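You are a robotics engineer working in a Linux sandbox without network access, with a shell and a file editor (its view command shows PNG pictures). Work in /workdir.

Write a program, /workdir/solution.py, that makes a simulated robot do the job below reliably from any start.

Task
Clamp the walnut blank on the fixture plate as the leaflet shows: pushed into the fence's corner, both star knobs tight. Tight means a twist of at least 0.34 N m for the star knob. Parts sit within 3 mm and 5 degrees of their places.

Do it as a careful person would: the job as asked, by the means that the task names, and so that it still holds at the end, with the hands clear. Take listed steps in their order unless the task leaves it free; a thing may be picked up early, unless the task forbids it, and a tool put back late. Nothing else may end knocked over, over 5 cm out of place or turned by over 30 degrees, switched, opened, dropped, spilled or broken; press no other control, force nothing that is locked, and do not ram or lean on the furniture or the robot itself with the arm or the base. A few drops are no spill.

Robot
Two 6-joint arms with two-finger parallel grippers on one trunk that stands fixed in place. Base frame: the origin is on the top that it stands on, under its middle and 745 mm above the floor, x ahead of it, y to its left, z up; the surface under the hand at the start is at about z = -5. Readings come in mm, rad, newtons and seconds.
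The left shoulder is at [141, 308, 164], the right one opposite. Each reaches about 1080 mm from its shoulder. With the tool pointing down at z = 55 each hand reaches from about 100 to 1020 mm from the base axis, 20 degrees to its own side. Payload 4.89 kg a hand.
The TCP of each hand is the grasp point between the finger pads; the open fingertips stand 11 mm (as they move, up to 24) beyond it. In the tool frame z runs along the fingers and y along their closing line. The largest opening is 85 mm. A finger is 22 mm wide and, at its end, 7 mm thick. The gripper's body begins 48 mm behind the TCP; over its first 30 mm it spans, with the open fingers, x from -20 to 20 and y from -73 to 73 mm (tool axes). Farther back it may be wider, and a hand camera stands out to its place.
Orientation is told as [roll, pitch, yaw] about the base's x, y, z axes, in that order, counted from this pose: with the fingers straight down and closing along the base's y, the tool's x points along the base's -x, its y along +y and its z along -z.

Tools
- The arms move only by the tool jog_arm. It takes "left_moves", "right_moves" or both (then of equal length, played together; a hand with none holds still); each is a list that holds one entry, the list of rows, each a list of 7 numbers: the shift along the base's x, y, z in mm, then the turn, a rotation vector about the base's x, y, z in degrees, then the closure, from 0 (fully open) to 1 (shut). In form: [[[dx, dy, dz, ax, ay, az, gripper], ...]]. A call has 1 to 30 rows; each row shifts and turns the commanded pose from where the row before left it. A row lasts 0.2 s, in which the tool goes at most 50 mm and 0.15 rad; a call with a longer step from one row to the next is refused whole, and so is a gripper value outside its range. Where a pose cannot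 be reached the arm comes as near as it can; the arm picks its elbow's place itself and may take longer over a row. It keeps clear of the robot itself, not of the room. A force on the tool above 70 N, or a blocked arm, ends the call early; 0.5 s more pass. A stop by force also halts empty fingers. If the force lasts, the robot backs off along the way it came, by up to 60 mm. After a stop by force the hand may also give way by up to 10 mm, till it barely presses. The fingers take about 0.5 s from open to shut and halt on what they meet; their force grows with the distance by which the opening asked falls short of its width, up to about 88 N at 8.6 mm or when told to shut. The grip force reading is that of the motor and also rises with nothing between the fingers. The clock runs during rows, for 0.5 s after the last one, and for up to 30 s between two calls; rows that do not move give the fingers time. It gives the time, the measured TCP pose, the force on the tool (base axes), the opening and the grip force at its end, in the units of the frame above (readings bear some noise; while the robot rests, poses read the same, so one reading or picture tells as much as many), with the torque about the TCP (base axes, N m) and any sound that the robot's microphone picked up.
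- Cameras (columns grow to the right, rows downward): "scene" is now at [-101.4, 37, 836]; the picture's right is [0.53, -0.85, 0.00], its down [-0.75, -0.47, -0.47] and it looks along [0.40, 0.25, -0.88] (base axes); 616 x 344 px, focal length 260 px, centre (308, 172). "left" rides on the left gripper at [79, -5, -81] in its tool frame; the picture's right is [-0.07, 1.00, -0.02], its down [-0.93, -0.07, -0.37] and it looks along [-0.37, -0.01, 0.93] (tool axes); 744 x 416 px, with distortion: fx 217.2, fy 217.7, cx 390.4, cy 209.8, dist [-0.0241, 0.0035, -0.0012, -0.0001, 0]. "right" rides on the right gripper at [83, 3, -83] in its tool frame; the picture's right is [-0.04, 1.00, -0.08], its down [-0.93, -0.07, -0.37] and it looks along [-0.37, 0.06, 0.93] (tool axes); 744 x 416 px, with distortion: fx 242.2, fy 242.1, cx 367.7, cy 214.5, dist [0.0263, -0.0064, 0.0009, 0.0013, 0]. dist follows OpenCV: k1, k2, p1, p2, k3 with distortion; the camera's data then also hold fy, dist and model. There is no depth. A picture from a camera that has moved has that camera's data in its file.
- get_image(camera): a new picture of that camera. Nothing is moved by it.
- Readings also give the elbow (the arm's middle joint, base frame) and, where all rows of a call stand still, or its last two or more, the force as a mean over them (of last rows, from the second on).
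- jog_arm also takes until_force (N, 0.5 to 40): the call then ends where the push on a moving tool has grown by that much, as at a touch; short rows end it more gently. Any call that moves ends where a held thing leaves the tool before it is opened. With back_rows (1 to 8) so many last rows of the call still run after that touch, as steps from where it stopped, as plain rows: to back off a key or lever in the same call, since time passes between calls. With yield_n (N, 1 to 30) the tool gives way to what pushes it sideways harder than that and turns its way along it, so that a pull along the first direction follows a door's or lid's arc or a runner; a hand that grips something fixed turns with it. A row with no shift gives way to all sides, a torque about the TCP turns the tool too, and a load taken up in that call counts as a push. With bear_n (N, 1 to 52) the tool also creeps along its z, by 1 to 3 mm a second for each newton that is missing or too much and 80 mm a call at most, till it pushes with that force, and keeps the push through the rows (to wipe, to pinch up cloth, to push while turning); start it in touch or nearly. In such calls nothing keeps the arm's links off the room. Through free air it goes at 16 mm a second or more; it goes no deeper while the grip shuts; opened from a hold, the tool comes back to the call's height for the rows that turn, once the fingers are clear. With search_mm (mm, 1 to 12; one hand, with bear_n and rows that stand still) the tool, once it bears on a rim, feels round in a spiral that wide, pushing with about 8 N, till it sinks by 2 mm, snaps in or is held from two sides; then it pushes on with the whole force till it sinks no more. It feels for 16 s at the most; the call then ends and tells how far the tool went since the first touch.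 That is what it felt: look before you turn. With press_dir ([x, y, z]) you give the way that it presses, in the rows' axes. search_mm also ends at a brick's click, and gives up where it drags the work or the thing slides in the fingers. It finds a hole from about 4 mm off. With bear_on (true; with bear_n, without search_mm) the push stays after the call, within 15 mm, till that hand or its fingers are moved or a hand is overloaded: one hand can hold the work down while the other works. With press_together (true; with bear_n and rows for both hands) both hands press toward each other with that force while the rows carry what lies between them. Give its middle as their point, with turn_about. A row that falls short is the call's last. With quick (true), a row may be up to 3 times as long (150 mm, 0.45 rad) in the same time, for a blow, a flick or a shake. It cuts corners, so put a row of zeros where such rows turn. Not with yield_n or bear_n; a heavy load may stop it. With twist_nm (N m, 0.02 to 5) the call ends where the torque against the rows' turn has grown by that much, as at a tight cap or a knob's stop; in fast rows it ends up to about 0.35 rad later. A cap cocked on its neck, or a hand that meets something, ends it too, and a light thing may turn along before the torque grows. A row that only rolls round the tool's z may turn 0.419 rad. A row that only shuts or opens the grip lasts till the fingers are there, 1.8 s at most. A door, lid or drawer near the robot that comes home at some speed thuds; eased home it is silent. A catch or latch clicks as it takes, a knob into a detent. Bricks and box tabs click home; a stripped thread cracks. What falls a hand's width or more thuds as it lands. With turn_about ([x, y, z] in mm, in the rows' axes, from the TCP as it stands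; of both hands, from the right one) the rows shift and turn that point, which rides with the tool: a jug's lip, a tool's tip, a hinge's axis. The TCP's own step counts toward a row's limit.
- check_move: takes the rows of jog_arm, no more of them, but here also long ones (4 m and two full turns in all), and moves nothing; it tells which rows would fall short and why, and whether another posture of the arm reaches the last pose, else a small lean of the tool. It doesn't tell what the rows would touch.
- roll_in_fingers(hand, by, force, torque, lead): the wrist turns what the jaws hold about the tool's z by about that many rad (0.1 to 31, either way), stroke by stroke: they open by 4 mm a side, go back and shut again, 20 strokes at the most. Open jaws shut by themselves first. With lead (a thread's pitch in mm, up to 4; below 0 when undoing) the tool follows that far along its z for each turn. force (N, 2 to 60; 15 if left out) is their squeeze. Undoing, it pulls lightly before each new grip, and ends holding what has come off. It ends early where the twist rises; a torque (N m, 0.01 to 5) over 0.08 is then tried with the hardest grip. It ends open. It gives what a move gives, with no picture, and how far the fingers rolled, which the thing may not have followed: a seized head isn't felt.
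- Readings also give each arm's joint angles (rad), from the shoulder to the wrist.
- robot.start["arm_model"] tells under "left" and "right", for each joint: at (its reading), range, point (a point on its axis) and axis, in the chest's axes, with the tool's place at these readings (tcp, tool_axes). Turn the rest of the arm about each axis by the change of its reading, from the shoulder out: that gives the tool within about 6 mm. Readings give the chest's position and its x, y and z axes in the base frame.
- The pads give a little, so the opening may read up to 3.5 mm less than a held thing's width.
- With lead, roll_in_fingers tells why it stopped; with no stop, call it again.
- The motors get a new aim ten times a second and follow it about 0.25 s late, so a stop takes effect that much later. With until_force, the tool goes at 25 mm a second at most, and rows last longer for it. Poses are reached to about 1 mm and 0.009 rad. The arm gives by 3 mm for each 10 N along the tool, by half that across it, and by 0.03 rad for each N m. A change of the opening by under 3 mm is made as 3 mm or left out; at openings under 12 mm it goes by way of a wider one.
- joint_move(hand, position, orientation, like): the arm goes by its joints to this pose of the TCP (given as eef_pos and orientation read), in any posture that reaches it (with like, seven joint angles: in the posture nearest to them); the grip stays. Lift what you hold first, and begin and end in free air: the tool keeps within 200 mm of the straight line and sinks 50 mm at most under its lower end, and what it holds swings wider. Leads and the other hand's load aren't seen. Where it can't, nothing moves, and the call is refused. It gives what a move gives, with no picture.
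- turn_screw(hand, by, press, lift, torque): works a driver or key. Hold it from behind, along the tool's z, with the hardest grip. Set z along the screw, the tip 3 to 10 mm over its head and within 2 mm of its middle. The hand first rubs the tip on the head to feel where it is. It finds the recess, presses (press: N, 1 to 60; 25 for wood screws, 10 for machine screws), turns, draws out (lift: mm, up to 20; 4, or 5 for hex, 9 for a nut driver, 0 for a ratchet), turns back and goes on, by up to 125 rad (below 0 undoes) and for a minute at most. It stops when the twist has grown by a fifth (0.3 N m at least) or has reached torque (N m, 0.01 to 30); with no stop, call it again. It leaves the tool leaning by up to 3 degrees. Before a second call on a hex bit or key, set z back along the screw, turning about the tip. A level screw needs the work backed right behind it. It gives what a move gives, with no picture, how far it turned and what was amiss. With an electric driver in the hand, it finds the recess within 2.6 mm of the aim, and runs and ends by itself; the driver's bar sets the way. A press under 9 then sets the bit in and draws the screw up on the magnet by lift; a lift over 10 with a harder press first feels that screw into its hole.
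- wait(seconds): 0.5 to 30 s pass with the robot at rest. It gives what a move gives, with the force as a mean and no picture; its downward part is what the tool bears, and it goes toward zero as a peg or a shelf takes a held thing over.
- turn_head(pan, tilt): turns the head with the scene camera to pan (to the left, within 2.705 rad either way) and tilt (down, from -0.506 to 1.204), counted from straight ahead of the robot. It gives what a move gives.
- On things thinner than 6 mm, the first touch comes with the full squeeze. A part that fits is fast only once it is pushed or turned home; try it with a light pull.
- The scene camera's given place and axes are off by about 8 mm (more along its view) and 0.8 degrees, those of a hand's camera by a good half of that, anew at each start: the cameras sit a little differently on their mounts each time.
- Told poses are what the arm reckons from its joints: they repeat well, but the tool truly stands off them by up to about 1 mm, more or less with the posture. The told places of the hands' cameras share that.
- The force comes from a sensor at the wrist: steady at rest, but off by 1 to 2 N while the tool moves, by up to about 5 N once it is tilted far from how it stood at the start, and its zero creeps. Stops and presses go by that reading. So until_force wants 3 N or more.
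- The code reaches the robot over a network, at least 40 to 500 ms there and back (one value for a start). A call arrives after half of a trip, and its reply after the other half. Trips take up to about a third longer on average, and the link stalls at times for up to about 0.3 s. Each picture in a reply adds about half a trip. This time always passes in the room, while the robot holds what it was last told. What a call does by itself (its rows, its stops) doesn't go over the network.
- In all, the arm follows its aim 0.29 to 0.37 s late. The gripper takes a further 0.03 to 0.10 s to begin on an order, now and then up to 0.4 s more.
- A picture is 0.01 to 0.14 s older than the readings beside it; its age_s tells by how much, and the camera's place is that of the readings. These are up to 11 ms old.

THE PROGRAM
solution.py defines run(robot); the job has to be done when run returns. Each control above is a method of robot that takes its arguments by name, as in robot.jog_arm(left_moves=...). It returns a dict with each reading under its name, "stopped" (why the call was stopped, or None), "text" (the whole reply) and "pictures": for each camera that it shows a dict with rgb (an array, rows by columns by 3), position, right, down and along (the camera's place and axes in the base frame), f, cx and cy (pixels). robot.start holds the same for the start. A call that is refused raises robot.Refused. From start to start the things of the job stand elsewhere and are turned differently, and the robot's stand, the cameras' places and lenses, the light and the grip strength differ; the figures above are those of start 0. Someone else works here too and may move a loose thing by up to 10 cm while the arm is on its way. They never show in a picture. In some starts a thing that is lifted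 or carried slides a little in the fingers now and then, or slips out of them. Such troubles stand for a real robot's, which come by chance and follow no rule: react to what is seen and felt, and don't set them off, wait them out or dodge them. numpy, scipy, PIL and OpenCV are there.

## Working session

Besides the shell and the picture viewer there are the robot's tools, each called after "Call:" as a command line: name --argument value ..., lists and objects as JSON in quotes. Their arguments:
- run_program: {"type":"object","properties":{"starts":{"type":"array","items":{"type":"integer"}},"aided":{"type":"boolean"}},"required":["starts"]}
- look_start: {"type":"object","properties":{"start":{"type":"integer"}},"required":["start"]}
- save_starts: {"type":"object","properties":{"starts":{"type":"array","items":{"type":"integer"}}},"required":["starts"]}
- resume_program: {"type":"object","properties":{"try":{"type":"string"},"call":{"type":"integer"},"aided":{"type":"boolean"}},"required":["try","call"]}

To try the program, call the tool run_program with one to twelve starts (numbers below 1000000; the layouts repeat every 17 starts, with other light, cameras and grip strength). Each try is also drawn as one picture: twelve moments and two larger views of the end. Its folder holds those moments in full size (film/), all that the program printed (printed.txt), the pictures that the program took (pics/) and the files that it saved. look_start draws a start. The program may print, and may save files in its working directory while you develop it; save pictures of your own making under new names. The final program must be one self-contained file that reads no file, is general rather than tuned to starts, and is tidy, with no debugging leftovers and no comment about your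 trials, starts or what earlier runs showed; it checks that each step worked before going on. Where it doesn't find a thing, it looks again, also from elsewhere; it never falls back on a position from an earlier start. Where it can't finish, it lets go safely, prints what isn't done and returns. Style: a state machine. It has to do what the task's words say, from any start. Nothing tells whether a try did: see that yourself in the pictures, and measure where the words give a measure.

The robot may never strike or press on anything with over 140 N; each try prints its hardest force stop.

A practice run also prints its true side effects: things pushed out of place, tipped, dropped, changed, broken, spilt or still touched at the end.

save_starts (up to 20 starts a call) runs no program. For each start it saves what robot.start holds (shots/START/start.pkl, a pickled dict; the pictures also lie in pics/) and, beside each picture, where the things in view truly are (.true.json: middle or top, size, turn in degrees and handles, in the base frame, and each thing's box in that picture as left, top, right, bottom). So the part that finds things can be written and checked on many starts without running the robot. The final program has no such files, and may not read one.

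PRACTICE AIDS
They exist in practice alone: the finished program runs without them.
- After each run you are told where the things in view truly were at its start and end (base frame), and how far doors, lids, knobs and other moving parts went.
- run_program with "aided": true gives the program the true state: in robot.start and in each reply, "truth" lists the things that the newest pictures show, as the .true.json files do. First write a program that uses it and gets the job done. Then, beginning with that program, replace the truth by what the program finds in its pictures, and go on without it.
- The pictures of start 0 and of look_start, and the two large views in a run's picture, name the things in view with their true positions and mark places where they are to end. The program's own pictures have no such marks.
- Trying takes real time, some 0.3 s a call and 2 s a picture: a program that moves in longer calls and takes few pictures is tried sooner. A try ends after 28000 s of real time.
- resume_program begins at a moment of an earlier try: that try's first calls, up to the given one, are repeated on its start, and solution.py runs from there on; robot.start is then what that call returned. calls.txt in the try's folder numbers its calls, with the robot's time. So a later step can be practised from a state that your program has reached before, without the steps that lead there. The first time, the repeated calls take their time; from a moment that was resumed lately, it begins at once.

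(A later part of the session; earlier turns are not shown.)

```bash
cd /workdir && cmp solution.py tmp/final_v5.py && echo same && ls && ls src && wc -l src/*.py
```

```text
same
__pycache__
build
dev.py
final
pics
py
runs
shots
solution.py
src
start0
tmp
a_head.py
b_shapes.py
c_vision.py
d_find.py
d_parts.py
e_arm.py
e_bench.py
f_motion.py
g_plan.py
g_scout.py
h_job.py
   144 src/a_head.py
   154 src/b_shapes.py
   226 src/c_vision.py
    66 src/d_find.py
   121 src/d_parts.py
    90 src/e_arm.py
   210 src/e_bench.py
   297 src/f_motion.py
   233 src/g_plan.py
   134 src/g_scout.py
   581 src/h_job.py
  2256 total
```

```bash
cd /workdir && cat src/g_plan.py && cat tmp/why3.py && cat tmp/place.py
```

```text
# ---------------------------------------------------------------- choosing a grasp

ROUND, LONG = ("pin", "post", "washer"), ("fence", "blank", "arm")
STROKE_UNIT, LONGEST_STROKE = 36 * DEG, 7

# Per kind: width between the pads, squeeze, the fingers' reach below the grip, and the grips (x, z), best first.
GRIPS = {"pin": (11.6, 7, 12, [(0, 36), (0, 28), (-4, 28), (4, 28), (-8, 27), (8, 27)]),
         "fence": (28, 7, 6, [(x, 6) for x in (65, 45, 85, 110, 140)]),
         "blank": (56, 7, 3, [(x, 16) for x in (0, -20, 20, -38, 38, -65, 65)]),
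         "post": (21.5, 7, 9, [(x, 25) for x in (0, -4, 4, -8, 8)]),
         "arm": (23.8, 7, 5, [(x, 5) for x in (-5, -20, 10, -33)]),
         "washer": (24, 4, 2.5, [(0, 2.5)]),
         "knob": (52, 4.5, 11, [(0, 19), (5.5, 19)])}
PITCHES = (0, -8, 8, -16, 16, -25, 25, -35, 35, -45, 45, -55, 55)
PLAYS = (5.0, 2.5)  # Between a part and each open finger.
LEEWAYS = (0.0, 15.0)


@dataclass
class Grasp:
    """How an arm takes a part and where it puts it. `hold` is the tool's pose in the part's frame."""
    cost: float
    arm: Arm
    part: Part
    source: np.ndarray
    target: np.ndarray
    hold: np.ndarray
    width: float
    opening: float


def equal_poses(part):
    """The poses that fill the same room as the part does, and in which its y axis is roughly level."""
    period = {"blank": 180, "knob": 72}.get(part.kind, 15 if part.kind in ROUND else 360)
    frames = [part.frame @ spin(angle * DEG) for angle in range(0, 360, period)]
    if part.kind == "pin" and not part.upright:
        frames += [frame @ spin(math.pi, part.shape.middle, Y) for frame in frames]
    return [frame for frame in frames if abs(frame[2, 1]) < 0.6]


def load_balls(shape, hold):
    corners = shape.corners[::1 + len(shape.corners) // 40]
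    return np.pad(carry(inverse(hold), corners), ((0, 0), (0, 1)))


class Planner:
    """Weighs grasps of one part by how they lean and by the room that they leave."""

    def __init__(self, bench, part, play=PLAYS[0]):
        self.bench, self.part = bench, part
        self.solids = bench.solids(without=[part])
        self.width, _, self.reach, self.grips = (np.multiply(size, bench.scale) for size in GRIPS[part.kind])
        self.opening = self.width + 2 * play
        self.fingers = np.vstack([hand_balls(round(self.width)), hand_balls(round(self.opening))])

    def hold(self, source, grip, yaw, pitch):
        """The tool's pose in the frame of the part, which rests at the source; None if the tool would lie too flat."""
        axes, up = tool_axes(yaw, pitch), source[2, :3]
        if -axes[:, 2] @ up < math.cos(56 * DEG):
            return None
        point = np.array([grip[0], 0, grip[1]])
        reach = min(self.reach, point @ up - (self.part.shape.corners @ up).min() - 0.5)
        up = unit(up - axes[:, 1] * (up @ axes[:, 1]))
        pad = box(range(-8, 9), [0], finger_tip(self.width) - np.arange(3, 30)) @ axes.T
        heights = pad @ up - (pad @ up).min() + 3
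        middle = np.average(pad, axis=0, weights=np.exp(-(heights - reach) ** 2 / 4))
        return pose(point - middle + up * (middle @ up - (pad @ up).min() + 3 - reach), axes)

    def strain(self, arm, tool, load=NO_LOAD):
        """The cost of going down to this pose; infinite if there is no room."""
        room, balls = arm.freedom(tool, self.fingers)
        if room < WORKING_ROOM:
            return math.inf
        hand, table = balls[HAND], self.bench.table
        gaps = self.solids.room(hand)
        if gaps.min() < 0.3 or lowest(hand) < table + 0.3 or lowest(hand[hand[:, 3] > 10]) < table + 14:
            return math.inf
        (gate, _, _), in_shaft = arm.shaft(tool, np.vstack([self.fingers, load]))
        room = min(room, in_shaft)
        if room < WORKING_ROOM or not (arm.has_leave(tool) and arm.has_leave(gate)):
            return math.inf
        failed = sum(math.exp(-np.dot(apart(tool, bump), (0.03, 2.5))) + 0.15
                     for side, bump in self.bench.bumps if side == arm.side)
        posture = Posture(arm.shoulder, tool)
        return (3 * np.exp(-gaps / 3).sum() + 12 * math.exp(-room / 12) + 6 * failed + 0.1 * abs(posture.roll)
                + max(0.0, abs(posture.pan) - 1.6) + max(0.0, length(tool[:3, 3] - arm.shoulder) - 650) / 200)

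    def sweep(self, arm, tool, axis):
        """The poses, a stroke unit apart, through which the tool can go clockwise round an upright axis."""
        tools = [tool]
        while len(tools) <= 2 * LONGEST_STROKE:
            onward = spin(-STROKE_UNIT / 2, axis) @ tools[-1]
            room, balls = arm.freedom(onward, self.fingers)
            wound = Posture(arm.shoulder, onward).roll - Posture(arm.shoulder, tools[-1]).roll
            if (room < TRAVEL_ROOM + 3 or abs(wound) > 1 or self.solids.room(balls[HAND]).min() < 3
                    or not arm.has_leave(onward)):
                break
            tools.append(onward)
        return tools[2::2]

    def setting_down(self, arm, hold, targets, to_turn):
        """The cheapest of the targets for this hold, with its cost."""
        load, best = load_balls(self.part.shape, hold), (math.inf, None)
        for target in targets:
            short = self.bench.shortfall(carry_balls(target @ hold, self.fingers), target[:3, 3])
            if short < 8:
                cost = self.strain(arm, shifted(target @ hold, short * Z), load) + 0.3 * short
                if to_turn and cost < best[0]:
                    units = len(self.sweep(arm, target @ hold, target[:3, 3]))
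                    cost += 8 / units if units else math.inf
                best = min(best, (cost, target), key=itemgetter(0))
        return best

    def picking_up(self, arm, grip, yaw, pitch, clutter):
        """The cheapest of the part's equal poses for this grip, with its cost and the hold."""
        best = (math.inf, None, None)
        for source in equal_poses(self.part):
            hold = self.hold(source, grip, yaw, pitch)
            if hold is not None:
                cost = self.strain(arm, source @ hold, load_balls(self.part.shape, hold)) + 8 * abs(source[2, 1])
                fingers = carry_balls(source @ hold, hand_balls(round(self.opening)))
                fingers = fingers[fingers[:, 2] - fingers[:, 3] < self.bench.table + 36]
                crowded = (cdist(clutter[:, :2], fingers[:, :2]) < fingers[:, 3] + 2).any(axis=1).sum()
                best = min(best, (cost + math.sqrt(crowded), source, hold), key=itemgetter(0))
        return best

    def grasp(self, arms, targets, to_turn=False):
        """The cheapest way to bring the part to one of the targets, or None. The first arm is preferred."""
        clutter, least, best = self.bench.clutter(self.part.middle), math.inf, None
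        yaws = [0] if self.part.kind in ROUND else [0, math.pi]
        overturned = 180 * (self.part.frame[2, 2] < -0.5)
        for grip, pitch, arm, yaw in itertools.product(self.grips, PITCHES, arms, yaws):
            off_centre = length(grip - self.grips[0]) / self.part.shape.radius
            cost = (pitch / 22) ** 2 + abs(pitch) / 20 + 5 * off_centre + 0.7 * arms.index(arm)
            if cost < least:
                picking, source, hold = self.picking_up(arm, grip, yaw, (overturned + pitch) * DEG, clutter)
                if cost + picking < least:
                    placing, target = self.setting_down(arm, hold, targets, to_turn)
                    if cost + picking + placing < least:
                        least = cost + picking + placing
                        best = Grasp(least, arm, self.part, source, target, hold, self.width, self.opening)
        return best

    def turning(self, arms, firmly):
        """The cheapest grasp for turning a knob where it is, or None: on two lobes, or firmly on three."""
        if firmly:
            frames, width = equal_poses(self.part), self.width - 0.5
            grip, yaws = self.grips[0] + (1.7 * self.bench.scale, 0), (math.pi / 2, -math.pi / 2)
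        else:
            frames, width = [self.part.frame @ spin(count * STROKE_UNIT) for count in range(10)], self.width
            grip, yaws = self.grips[0], [0]
        least, best = math.inf, None
        for pitch, arm, yaw in itertools.product(PITCHES[:9], arms, yaws):
            cost = abs(pitch) / 6 + 0.7 * arms.index(arm)
            if cost < least:
                hold = self.hold(frames[0], grip, yaw, pitch * DEG)
                strain, frame = self.setting_down(arm, hold, frames, True)
                if cost + strain < least:
                    least = cost + strain
                    best = Grasp(least, arm, self.part, frame, frame, hold, width, self.opening)
        return best

    def dragging(self, arms):
        """How shut fingers on top of the part can draw it toward more room, or tip it off its edge; or None."""
        part, self.fingers = self.part, hand_balls(0)
        corners = carry(part.frame, part.shape.corners)
        top = part.middle if part.kind in ROUND else carry(part.frame, (self.grips[0, 0], 0, 0))
        top[2] = corners[:, 2].max()
        corners[:, 2] = (corners[:, 2] + top[2]) / 2

        def crowding(shift):
            gaps = self.solids.room(np.pad(corners + shift, ((0, 0), (0, 1))))
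            return ((np.exp(-gaps / 15) + 2 * np.exp(-gaps / 2)).sum()
                    + sum(math.exp(3 - length((top + shift - arm.shoulder)[:2]) / 40) for arm in arms))

        def option(shift, arm, pitch, yaw, lead):
            axes = tool_axes(yaw * DEG, pitch * DEG)
            tip = axes @ (8 * np.sign(-axes[2, 0].round(3)), 0, finger_tip(0) - 3) - 3 * Z
            tool = pose(top + lead * unit(shift) - tip, axes)
            cost = self.strain(arm, tool) + self.strain(arm, shifted(tool, shift)) + abs(pitch) / 8 + lead / 3
            return Grasp(cost, arm, part, part.frame, shifted(part.frame, shift), inverse(part.frame) @ tool, 0, 0)

        shifts = circle(9 if part.kind == "pin" else 18, 0)
        if not equal_poses(part):
            shifts = shifts[np.abs(unit(shifts) @ part.frame[:3, 0]) < 0.2]
        for shift in sorted(shifts, key=crowding)[:6]:
            choices = itertools.product(arms, (0, -20, 20, -40, 40), range(0, 360, 15), (0, 4, 7))
            best = min((option(shift, *choice) for choice in choices), key=attrgetter("cost"))
            if best.cost < math.inf:
                return best
        return None


# ---------------------------------------------------------------- the leaflet's steps

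@dataclass(eq=False)
class Step:
    """A part's seat in the plate's frame, and how far above it the part first meets what guides it."""
    name: str
    kind: str
    place: tuple
    yaw: float
    entry: float

    def seat(self, bench):
        return bench.plate @ pose(np.multiply(self.place, bench.scale), turn(Z * self.yaw * DEG))

    def targets(self, bench):
        """The poses at which the part may be set down: a knob on its stud's end, the blank short of the corner."""
        seat = self.seat(bench)
        if self.kind == "knob":
            seat = shifted(seat, Z * ((STUD_HEIGHT - self.place[2]) * bench.scale - 0.8))
            return [seat @ spin(angle * DEG) for angle in range(0, 360, 18)]
        if self.kind == "blank":
            seat = shifted(seat, bench.plate[:3, :3] @ (-2.8, -4, 0))
        return equal_poses(Part(self.kind, bench.shapes[self.kind], seat))


def both_sides(name, kind, holes, offset, height, entry):
    return [Step(f"{side} {name}", kind, (x + offset, y, height), 0, entry)
            for side, (x, y) in zip(("left", "right"), holes)]


BLANK_STEP = Step("blank", "blank", (18, 1, 0), 90, 12)
STEPS = [*both_sides("locating pin", "pin", PIN_HOLES, 0, -HOLE_DEPTH, HOLE_DEPTH),
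         Step("fence", "fence", (*PIN_HOLES[0], 0), -90, 27.4),
         BLANK_STEP,
         *both_sides("heel post", "post", POST_HOLES, 0, -13.4, 13.4),
         *both_sides("clamp arm", "arm", STUDS, -10, 18, STUD_HEIGHT - 18),
         *both_sides("washer", "washer", STUDS, 0, 28, STUD_HEIGHT - 28),
         *both_sides("star knob", "knob", STUDS, 0, 33, 2)]


import sys;A=sys.argv[1:];sys.argv=sys.argv[:1]
from dev import *
exec(open('/workdir/tmp/plan.py').read().split("if __name__")[0])
b,arms=world(14)
for a in arms:a.find_havens()
for st in STEPS[:3]:
    b.fitted[st]=Part(st.kind,b.shapes[st.kind],st.seat(b)); b.loose.remove([p for p in b.loose if p.kind==st.kind][0])
p=[p for p in b.loose if p.kind=='blank'][0]
p.frame=pose((526,413,b.table),turn(Z*75*DEG))
print(carry(inverse(b.plate),p.middle),[(s.kind,carry(inverse(b.plate),s.middle)) for s in b.stands],len(p.shape.corners),p.core.shape)
b.leeway=15;F=p.frame
for dy in (-60,-30,0,18,36,54,72):
  p.frame=F@pose((dy,0,0));g=Planner(b,p,2.5).grasp(arms,BLANK_STEP.targets(b));d=Planner(b,p).dragging(arms);print(dy,g and (round(g.cost),g.hold[:3,3]),d and (round(d.cost),(d.target-d.source)[:3,3]@b.plate[:3,:3]))
"""stdin lines: start | fence x y yaw | blank x y yaw | pin pin | post post | arm x y yaw, arm x y yaw  -> offsets from seats (frame fitted on pins+posts)"""
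import sys,numpy as np
for l in sys.stdin:
    if not l.strip():continue
    v=list(map(float,l.replace('|',' ').split()));s=int(v[0]);c=lambda i:complex(v[i],v[i+1]);k=lambda z:-z.imag
    pins=sorted([c(7),c(9)],key=k);posts=sorted([c(11),c(13)],key=k);arms=sorted([(c(15),v[17]),(c(18),v[20])],key=lambda a:k(a[0]))
    N=np.array([60+100j,60-60j,-60+60j,-60-60j]);(a,b),*_=np.linalg.lstsq(np.c_[N,np.ones(4)],np.array(pins+posts),rcond=None)
    off=lambda z,n:(z-a*n-b)/(a/abs(a));ang=lambda y:(y-np.degrees(np.angle(a))+45)%90-45
    f=lambda z:'(%+.1f,%+.1f)'%(z.real,z.imag)
    print(s,'scale %.3f'%abs(a),'pins/posts %.1f'%max(abs(off(z,n)) for z,n in zip(pins+posts,N)),'fence',f(off(c(1),38.1+19j)),'%+.0f'%ang(v[3]),'blank',f(off(c(4),18+1j)),'%+.0f'%ang(v[6]),'arms',*[f(off(z,n))+' %+.0f'%ang(y) for (z,y),n in zip(arms,(-30+60j,-30-60j))])
```

```bash
cd /workdir && cat src/h_job.py | sed -n 1,330p
```

```text
# ---------------------------------------------------------------- the job

class State(Enum):
    FIND_PLATE = auto()
    CALIBRATE = auto()
    SURVEY = auto()
    CHOOSE = auto()
    LOOK_FOR = auto()
    PLAN = auto()
    DRAG = auto()
    APPROACH = auto()
    PICK = auto()
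    SET_ASIDE = auto()
    CARRY = auto()
    INSERT = auto()
    PUSH_HOME = auto()
    START_THREAD = auto()
    RELEASE = auto()
    CHECK = auto()
    RECHECK = auto()
    RETAKE_BLANK = auto()
    RUN_DOWN = auto()
    TIGHTEN = auto()
    INSPECT = auto()
    RECOVER = auto()
    PARK = auto()
    DONE = auto()


PATIENCE = 16  # Setbacks that are borne within one step.
LIGHT_SQUEEZE = 4.0  # How far the opening asked lies under the width of what is gripped.
SNUG_TWIST = 0.2  # N m
KNOB_LEANS = (0, 5 * DEG, -5 * DEG)  # Taken in turn, as a knob that sits cocked in the fingers doesn't catch.

# By how often the pads have slipped: the squeeze, and the twist to be felt, with a margin over the 0.34 N m asked.
TIGHTENINGS = ((4, 0.6), (5, 0.6), (6, 0.6), (7, 0.55), (8, 0.5), (8, 0.45))

# How a part may have moved in the fingers, each way with the doubt against it, its spread and a first guess.
SLIDES = [(0.0, [0.5, 0.4, 0, 0, 0, 0.005], [0, 0, 0, 0, 0, 0]),
          *((0.08, [4, 0.4, 0, 0, 0, 0.005], [x, 0, 0, 0, 0, 0]) for x in (-5, 0, 5)),
          *((0.08, [0.5, 0.4, 4, 0, 0, 0.005], [0, 0, z, 0, 0, 0]) for z in (0, 5)),
          *((0.17, [1.5, 0.4, 4, 0, 0.15, 0.005], [0, 0, z, 0, lean, 0]) for z in (0, 4) for lean in (0, -0.12, 0.12))]


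class Job:
    """The state machine. Each state has a method of its name that returns the next state or raises a Setback."""

    def __init__(self, robot):
        self.robot, self.bench = robot, Bench()
        self.arms = left, right = Arm(robot, "left", self.bench), Arm(robot, "right", self.bench)
        left.partner, right.partner = right, left
        self.scout = Scout(self.bench, self.arms)
        self.to_fit, self.to_run_down, self.to_tighten = list(STEPS), [], []
        self.grasp = None
        self.held = None  # The pose of the held part in the tool's frame.
        self.aside = False  # Whether the held part goes to the table instead of its seat.
        self.lost_at = None  # Where a part that has to be found again was last known.
        self.setbacks = self.misses = self.slips = 0

    @property
    def step(self):
        return self.to_fit[0]

    @property
    def arm(self):
        return self.grasp.arm

    @property
    def goal(self):
        """The tool's pose that puts the held part at its target."""
        return self.grasp.target @ inverse(self.held)

    def usable_arms(self):
        """The arms whose camera is calibrated, the one that worked last first."""
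        return sorted(self.scout.ready_arms, key=lambda arm: self.grasp is not None and arm is not self.arm)

    def run(self):
        state = State.FIND_PLATE
        while state is not State.DONE and self.setbacks < PATIENCE + 8:
            try:
                trace("--", state.name, self.step.name if self.to_fit else "")
                state = getattr(self, state.name.lower())()
            except (Setback, self.robot.Refused) as setback:
                trace("SETBACK", setback)
                print(f"{state.name}: {setback}")
                self.setbacks += 4 if isinstance(setback, Impasse) else 1
                state = State.RECOVER
        for step in self.to_fit:
            print(f"Not done: the {step.name} isn't fitted.")
        for step in self.to_run_down + self.to_tighten:
            print(f"Not done: the {step.name} isn't tight.")

    # ------------------------------------------------------------ getting to know the bench

    def find_havens(self):
        for arm in self.arms:
            arm.find_havens()

    def find_plate(self):
        body = np.vstack([arm.balls() for arm in self.arms])
        self.bench.keep_within(body)
        self.find_havens()
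        scene = View(self.robot.start["pictures"]["scene"], Mount(), body=body)
        found = self.scout.find_plate([] if self.setbacks else [arm.lens for arm in self.arms] + [scene])
        if not found:
            raise Setback("the fixture plate isn't found")
        plate, scale = found
        self.bench.set_plate(pose(plate[:3, 3], turn(Z * heading(plate))), scale)
        self.find_havens()
        return State.CALIBRATE

    def calibrate(self):
        pools = [(arm, self.scout.plate_viewpoints(arm)) for arm in self.arms]
        for arm, tools in sorted(pools, key=lambda pool: -len(pool[1])):
            if tools:
                self.scout.calibrate(arm, tools)
        self.bench.views = [view for view in self.bench.views if view.mount.calibrated]
        if not self.scout.ready_arms:
            raise Setback("no hand camera sees the plate well")
        return State.SURVEY

    def survey(self):
        self.scout.survey()
        self.find_havens()
        self.progress()
        return State.CHOOSE

    def choose(self):
        if self.lost_at is not None:
            return State.LOOK_FOR
        if self.to_run_down:
            return State.RUN_DOWN
        if self.to_fit:
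            return State.PLAN
        return State.TIGHTEN if self.to_tighten else State.INSPECT

    def look_for(self):
        part = self.scout.look_for(self.step.kind, self.bench.plate[:3, 3] if self.lost_at is None else self.lost_at)
        self.lost_at = None
        if not part:
            raise Impasse(f"the {self.step.name} isn't found")
        self.bench.loose.append(part)
        return State.CHOOSE

    # ------------------------------------------------------------ taking a part

    def spare_poses(self, part, rest):
        """Poses in which the part rests so on a free spot of the table."""
        spot = self.bench.spare_spot(part, [arm.shoulder for arm in self.arms])
        return [] if spot is None else [part.shape.resting(turn(Z * k * 30 * DEG) @ rest, spot) for k in range(12)]

    def destinations(self, part):
        """Lists of poses for a part, best first: at its seat, set aside and righted, set aside as it lies."""
        yield self.step.targets(self.bench)
        yield self.spare_poses(part, part.righted)
        yield self.spare_poses(part, part.frame[:3, :3])

    def plan(self):
        """Choose a part and a grasp. One that lies on the plate goes first; an awkward one is first set aside."""
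        bench, step, arms = self.bench, self.step, self.usable_arms()
        parts = [part for part in bench.loose if part.kind == step.kind]
        parts = [part for part in parts if bench.height_at(part.middle) > bench.plate[2, 3] - 1] or parts
        if not parts:
            return State.LOOK_FOR
        for aside, *places in zip((False, True, True), *map(self.destinations, parts)):
            for leeway, play in itertools.product(LEEWAYS, PLAYS):
                bench.leeway = leeway
                grasps = [Planner(bench, part, play).grasp(arms, targets, step.kind == "knob" and not aside)
                          for part, targets in zip(parts, places)]
                if any(grasps):
                    self.grasp, self.aside = min(filter(None, grasps), key=attrgetter("cost")), aside
                    trace("grasp", self.arm.side, round(self.grasp.cost, 1), round(math.acos(np.clip(-self.grasp.hold[2, 2], -1, 1)) / DEG), self.grasp.part.middle, aside, play + bench.leeway)
                    return State.APPROACH
        dragging = Planner(bench, parts[0]).dragging(arms)
        if not dragging:
            self.lose(parts[0])
            raise Impasse(f"there is no room to take the {step.name}")
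        self.grasp = dragging
        return State.DRAG

    def drag(self):
        """Draw a part away from what hems it in, with the shut fingers on its top."""
        grasp, arm = self.grasp, self.arm
        _, low, tool = self.go_over(grasp.source @ grasp.hold)
        self.lose(grasp.part)
        arm.descend([low, shifted(tool, 4 * Z)])
        arm.feel(-8 * Z, force=4, step=0.7)
        arm.follow([shifted(arm.aim, (grasp.target - grasp.source)[:3, 3])], step=1.5, bear_n=8)
        raise Setback(f"the {self.step.name} had to be drawn clear")

    def go_over(self, tool, to_turn=False):
        """Travel to the deck above a pose of the grasp. Returns the poses that lead down from there."""
        grasp, arm = self.grasp, self.arm
        if self.held is None:
            arm.opening = grasp.opening
        shaft, _ = arm.shaft(tool)
        turning = Planner(self.bench, grasp.part).sweep(arm, tool, grasp.target[:3, 3]) if to_turn else []
        arm.travel(shaft + turning, later=arm.shaft(grasp.target @ grasp.hold)[0])
        return shaft

    def lose(self, part):
        self.bench.loose.remove(part)
        self.lost_at = part.middle

    def fit_part(self, views, part, shape, start, spread):
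        """A part's pose in the views, with its support. A long one matches even when shifted, so shifts are tried."""
        fit_near = partial(fit_pose, views, shape, spread=spread, solids=self.bench.solids([part]))
        frame, support = fit_near(start)
        shifts = np.arange(-1.3 * shape.radius, 1.3 * shape.radius, 7) if part.kind in LONG else ()
        rivals = [fit_near(frame @ pose((shift, 0, 0))) for shift in shifts]
        return max([(frame, support), *(rival for rival in rivals if rival[1] > support + 0.1)], key=itemgetter(1))

    def sight(self):
        """Fit the part that is to be taken to a new view. Tells whether it lies about where the grasp expects it."""
        grasp, part = self.grasp, self.grasp.part
        spread = [3, 3, 0, 0, 0, 0 if part.kind in ROUND and part.upright else 0.1]
        frame, support = self.fit_part([self.arm.look()], part, part.shape, grasp.source, spread)
        trace("sight", part.kind, round(support, 2), way_between(grasp.source, frame) * (1, 1, 1, 57, 57, 57))
        if support <= 0.36 or apart(grasp.source, frame)[0] > 12:
            return False
        part.frame = grasp.source = frame
        return True

    def approach(self):
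        tool = self.go_over(self.grasp.source @ self.grasp.hold)[-1]
        if not self.sight():
            self.bench.bumps.append((self.arm.side, tool))
            self.lose(self.grasp.part)
            raise Setback(f"the {self.step.name} isn't where it was")
        return State.PICK

    def reach_down(self):
        """Bring the open fingers down around the part. A later grasp keeps off this pose, should this one fail."""
        tool = self.grasp.source @ self.grasp.hold
        self.bench.bumps.append((self.arm.side, tool))
        self.arm.follow(self.arm.shaft(tool)[0], step=4, swing=0.05, until_force=6)
        if self.arm.tool[2, 3] > tool[2, 3] + 2.2:
            raise Setback("the fingers met something on their way down")

    def pick(self):
        grasp, arm = self.grasp, self.arm
        self.lose(grasp.part)
        self.reach_down()
        if not self.sight():
            raise Setback(f"the {self.step.name} isn't between the fingers")
        tool = grasp.source @ grasp.hold
        arm.trim(tool)
        arm.set_opening(grasp.width - GRIPS[grasp.part.kind][1])
        trace("closed", round(arm.gap - grasp.width, 2), way_between(tool, arm.tool) * (1, 1, 1, 57, 57, 57), arm.force)
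        if not -4 < arm.gap - grasp.width < 1.5:
            raise Setback(f"the fingers don't hold the {self.step.name}")
        unshifted = way_between(np.eye(4), inverse(arm.tool) @ tool) * (1, 0, 1, 0, 1, 0)
        self.held, self.misses = nudged(np.eye(4), unshifted) @ inverse(grasp.hold), 0
        self.bench.bumps.pop()
        arm.load = load_balls(grasp.part.shape, grasp.hold)
        arm.rise()
        return State.SET_ASIDE if self.aside else State.CARRY

    def check_grip(self):
        self.lost_at = carry(self.arm.tool @ self.held, self.grasp.part.shape.middle)
        if self.arm.gap < self.grasp.width - 4:
            self.held, self.arm.load = None, NO_LOAD
            raise Setback(f"the {self.step.name} slipped out")

    def let_go(self):
        self.arm.set_opening(self.grasp.opening)
        self.held, self.arm.load = None, NO_LOAD
        self.arm.rise()

    def set_aside(self):
        """Put the held part down on the table, to be found and taken anew."""
        self.go_over(self.goal)
        self.measure_held()
        self.arm.descend(self.arm.shaft(self.goal)[0][:2])
        self.arm.feel(-22 * Z, force=4, step=1.5)
        self.check_grip()
        self.let_go()
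        raise Setback(f"the {self.step.name} had to be set aside")

    # ------------------------------------------------------------ fitting a part

    def measure_held(self):
        """Find in a new view how the part sits in the fingers, where it may have slid. Returns the view."""
        view, bench, shape = self.arm.look(), self.bench, self.grasp.part.shape_on_plate
        self.check_grip()
        plain = view.without(PLATE_RINGS.scaled(bench.scale), bench.plate)
        pads = pose((0, 0, finger_tip(view.gap) - 6))
        corners = carry(inverse(pads) @ self.held, shape.corners)

        def attempt(doubt, spread, start):
            slide, support = fit([plain], shape, lambda trial, _: carry(view.tool @ nudged(pads, trial), corners),
                                 spread, (8, 5, 3, 2, 2) if doubt else (3, 2), start=np.array(start, float))
            return slide, support - doubt - 0.3 * abs(slide[4])

        step, _ = max((attempt(*slide) for slide in SLIDES), key=itemgetter(1))
        trace("slid", round(_, 2), step * (1, 1, 1, 57, 57, 57))
        self.held = nudged(pads, step) @ inverse(pads) @ self.held
        return view

    def plate_shift(self, view):
        """The motion from where the plate is known to be to where this view shows it."""
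        bench = self.bench
        plate, support = fit_pose([view], PLATE_MARKS.scaled(bench.scale), bench.plate, [1, 1, 0.5, 0, 0, 0.005],
                                  (4, 2), bench.solids())
        trace("plate", round(support, 2), way_between(bench.plate, plate) * (1, 1, 1, 57, 57, 57))
        return plate @ inverse(bench.plate) if support > 0.4 else np.eye(4)

    def carry(self):
        self.misses += 1
        self.go_over(self.goal, self.step.kind == "knob")
        self.measure_held()
        return State.INSERT

    def insert(self):
        """Lower the part to its target, feeling for the way in if it lands on a rim."""
        arm, step = self.arm, self.step
        entry = step.entry * self.bench.scale
        arm.descend([arm.shaft(self.goal)[0][0], shifted(self.goal, Z * (entry + 7))])
        goal = self.plate_shift(self.measure_held()) @ self.goal
        beyond, tolerance, pace = 2.5, 2, 2
        if step.kind == "knob":
            lean = KNOB_LEANS[(self.misses - 1) % len(KNOB_LEANS)]
            goal = spin(lean, self.grasp.target[:3, 3], goal[:3, 1]) @ goal
            beyond, tolerance, pace = 6, 3, 1
        arm.move([shifted(goal, Z * (entry + 4))], swing=0.05)
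        short = self.bench.shortfall(carry_balls(goal, hand_balls(round(arm.gap))), self.grasp.target[:3, 3])
        bottom, deep_enough = goal[2, 3] + (short or -beyond), goal[2, 3] + short + tolerance
        trace("above", way_between(goal, arm.tool) * (1, 1, 1, 57, 57, 57))
        arm.feel(Z * (bottom - arm.aim[2, 3]), step=pace)
        trace("lower", way_between(goal, arm.tool) * (1, 1, 1, 57, 57, 57), arm.force)
```

```bash
cd /workdir && ls runs/045_start6814 && cat runs/045_start6814/printed.txt && ls runs/045_start6814/film && ls runs | tail -15 && ./py tmp/why3.py
```

```text
calls.txt
film
film.png
pics
printed.txt
solution.py
CARRY: the left arm was held up: stopped in row 13 (left hand): the held thing left the tool; the commanded pose is now the measured one
RECOVER: the blank slipped out
DRAG: the blank had to be drawn clear
DRAG: the blank had to be drawn clear
DRAG: the blank had to be drawn clear
DRAG: the blank had to be drawn clear
LOOK_FOR: the blank isn't found
DRAG: the blank had to be drawn clear
DRAG: the blank had to be drawn clear
LOOK_FOR: the blank isn't found
Not done: the blank isn't fitted.
Not done: the left heel post isn't fitted.
Not done: the right heel post isn't fitted.
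Not done: the left clamp arm isn't fitted.
Not done: the right clamp arm isn't fitted.
Not done: the left washer isn't fitted.
Not done: the right washer isn't fitted.
Not done: the left star knob isn't fitted.
Not done: the right star knob isn't fitted.
00_0s.png
01_38s.png
02_75s.png
03_123s.png
04_205s.png
05_287s.png
06_425s.png
07_606s.png
08_794s.png
09_982s.png
10_1154s.png
11_1342s.png
042_start5116
043_start5116
044_start5116
045_start6801
045_start6803
045_start6804
045_start6805
045_start6806
045_start6807
045_start6809
045_start6811
045_start6812
045_start6814
045_start6815
045_start6816
[119.65  61.85 -10.62] [('rack', array([155.  ,  -0.  , -15.38])), ('block', array([ -48.  , -233.  ,  -10.17]))] 8 (16, 4)
-60 None (0, array([18.  , -0.07,  0.  ]))
-30 None (1, array([17.37, -4.73, -0.  ]))
0 None (0, array([18.  , -0.07,  0.  ]))
18 None (0, array([18.  , -0.07,  0.  ]))
36 (8, array([-36.92,   0.  ,  34.45])) (0, array([18.  , -0.07,  0.  ]))
54 (5, array([-36.82,   0.  ,  32.91])) (0, array([ 12.68, -12.78,  -0.01]))
72 (4, array([-19.38,   0.  ,  32.91])) (0, array([17.41,  4.59,  0.  ]))
```

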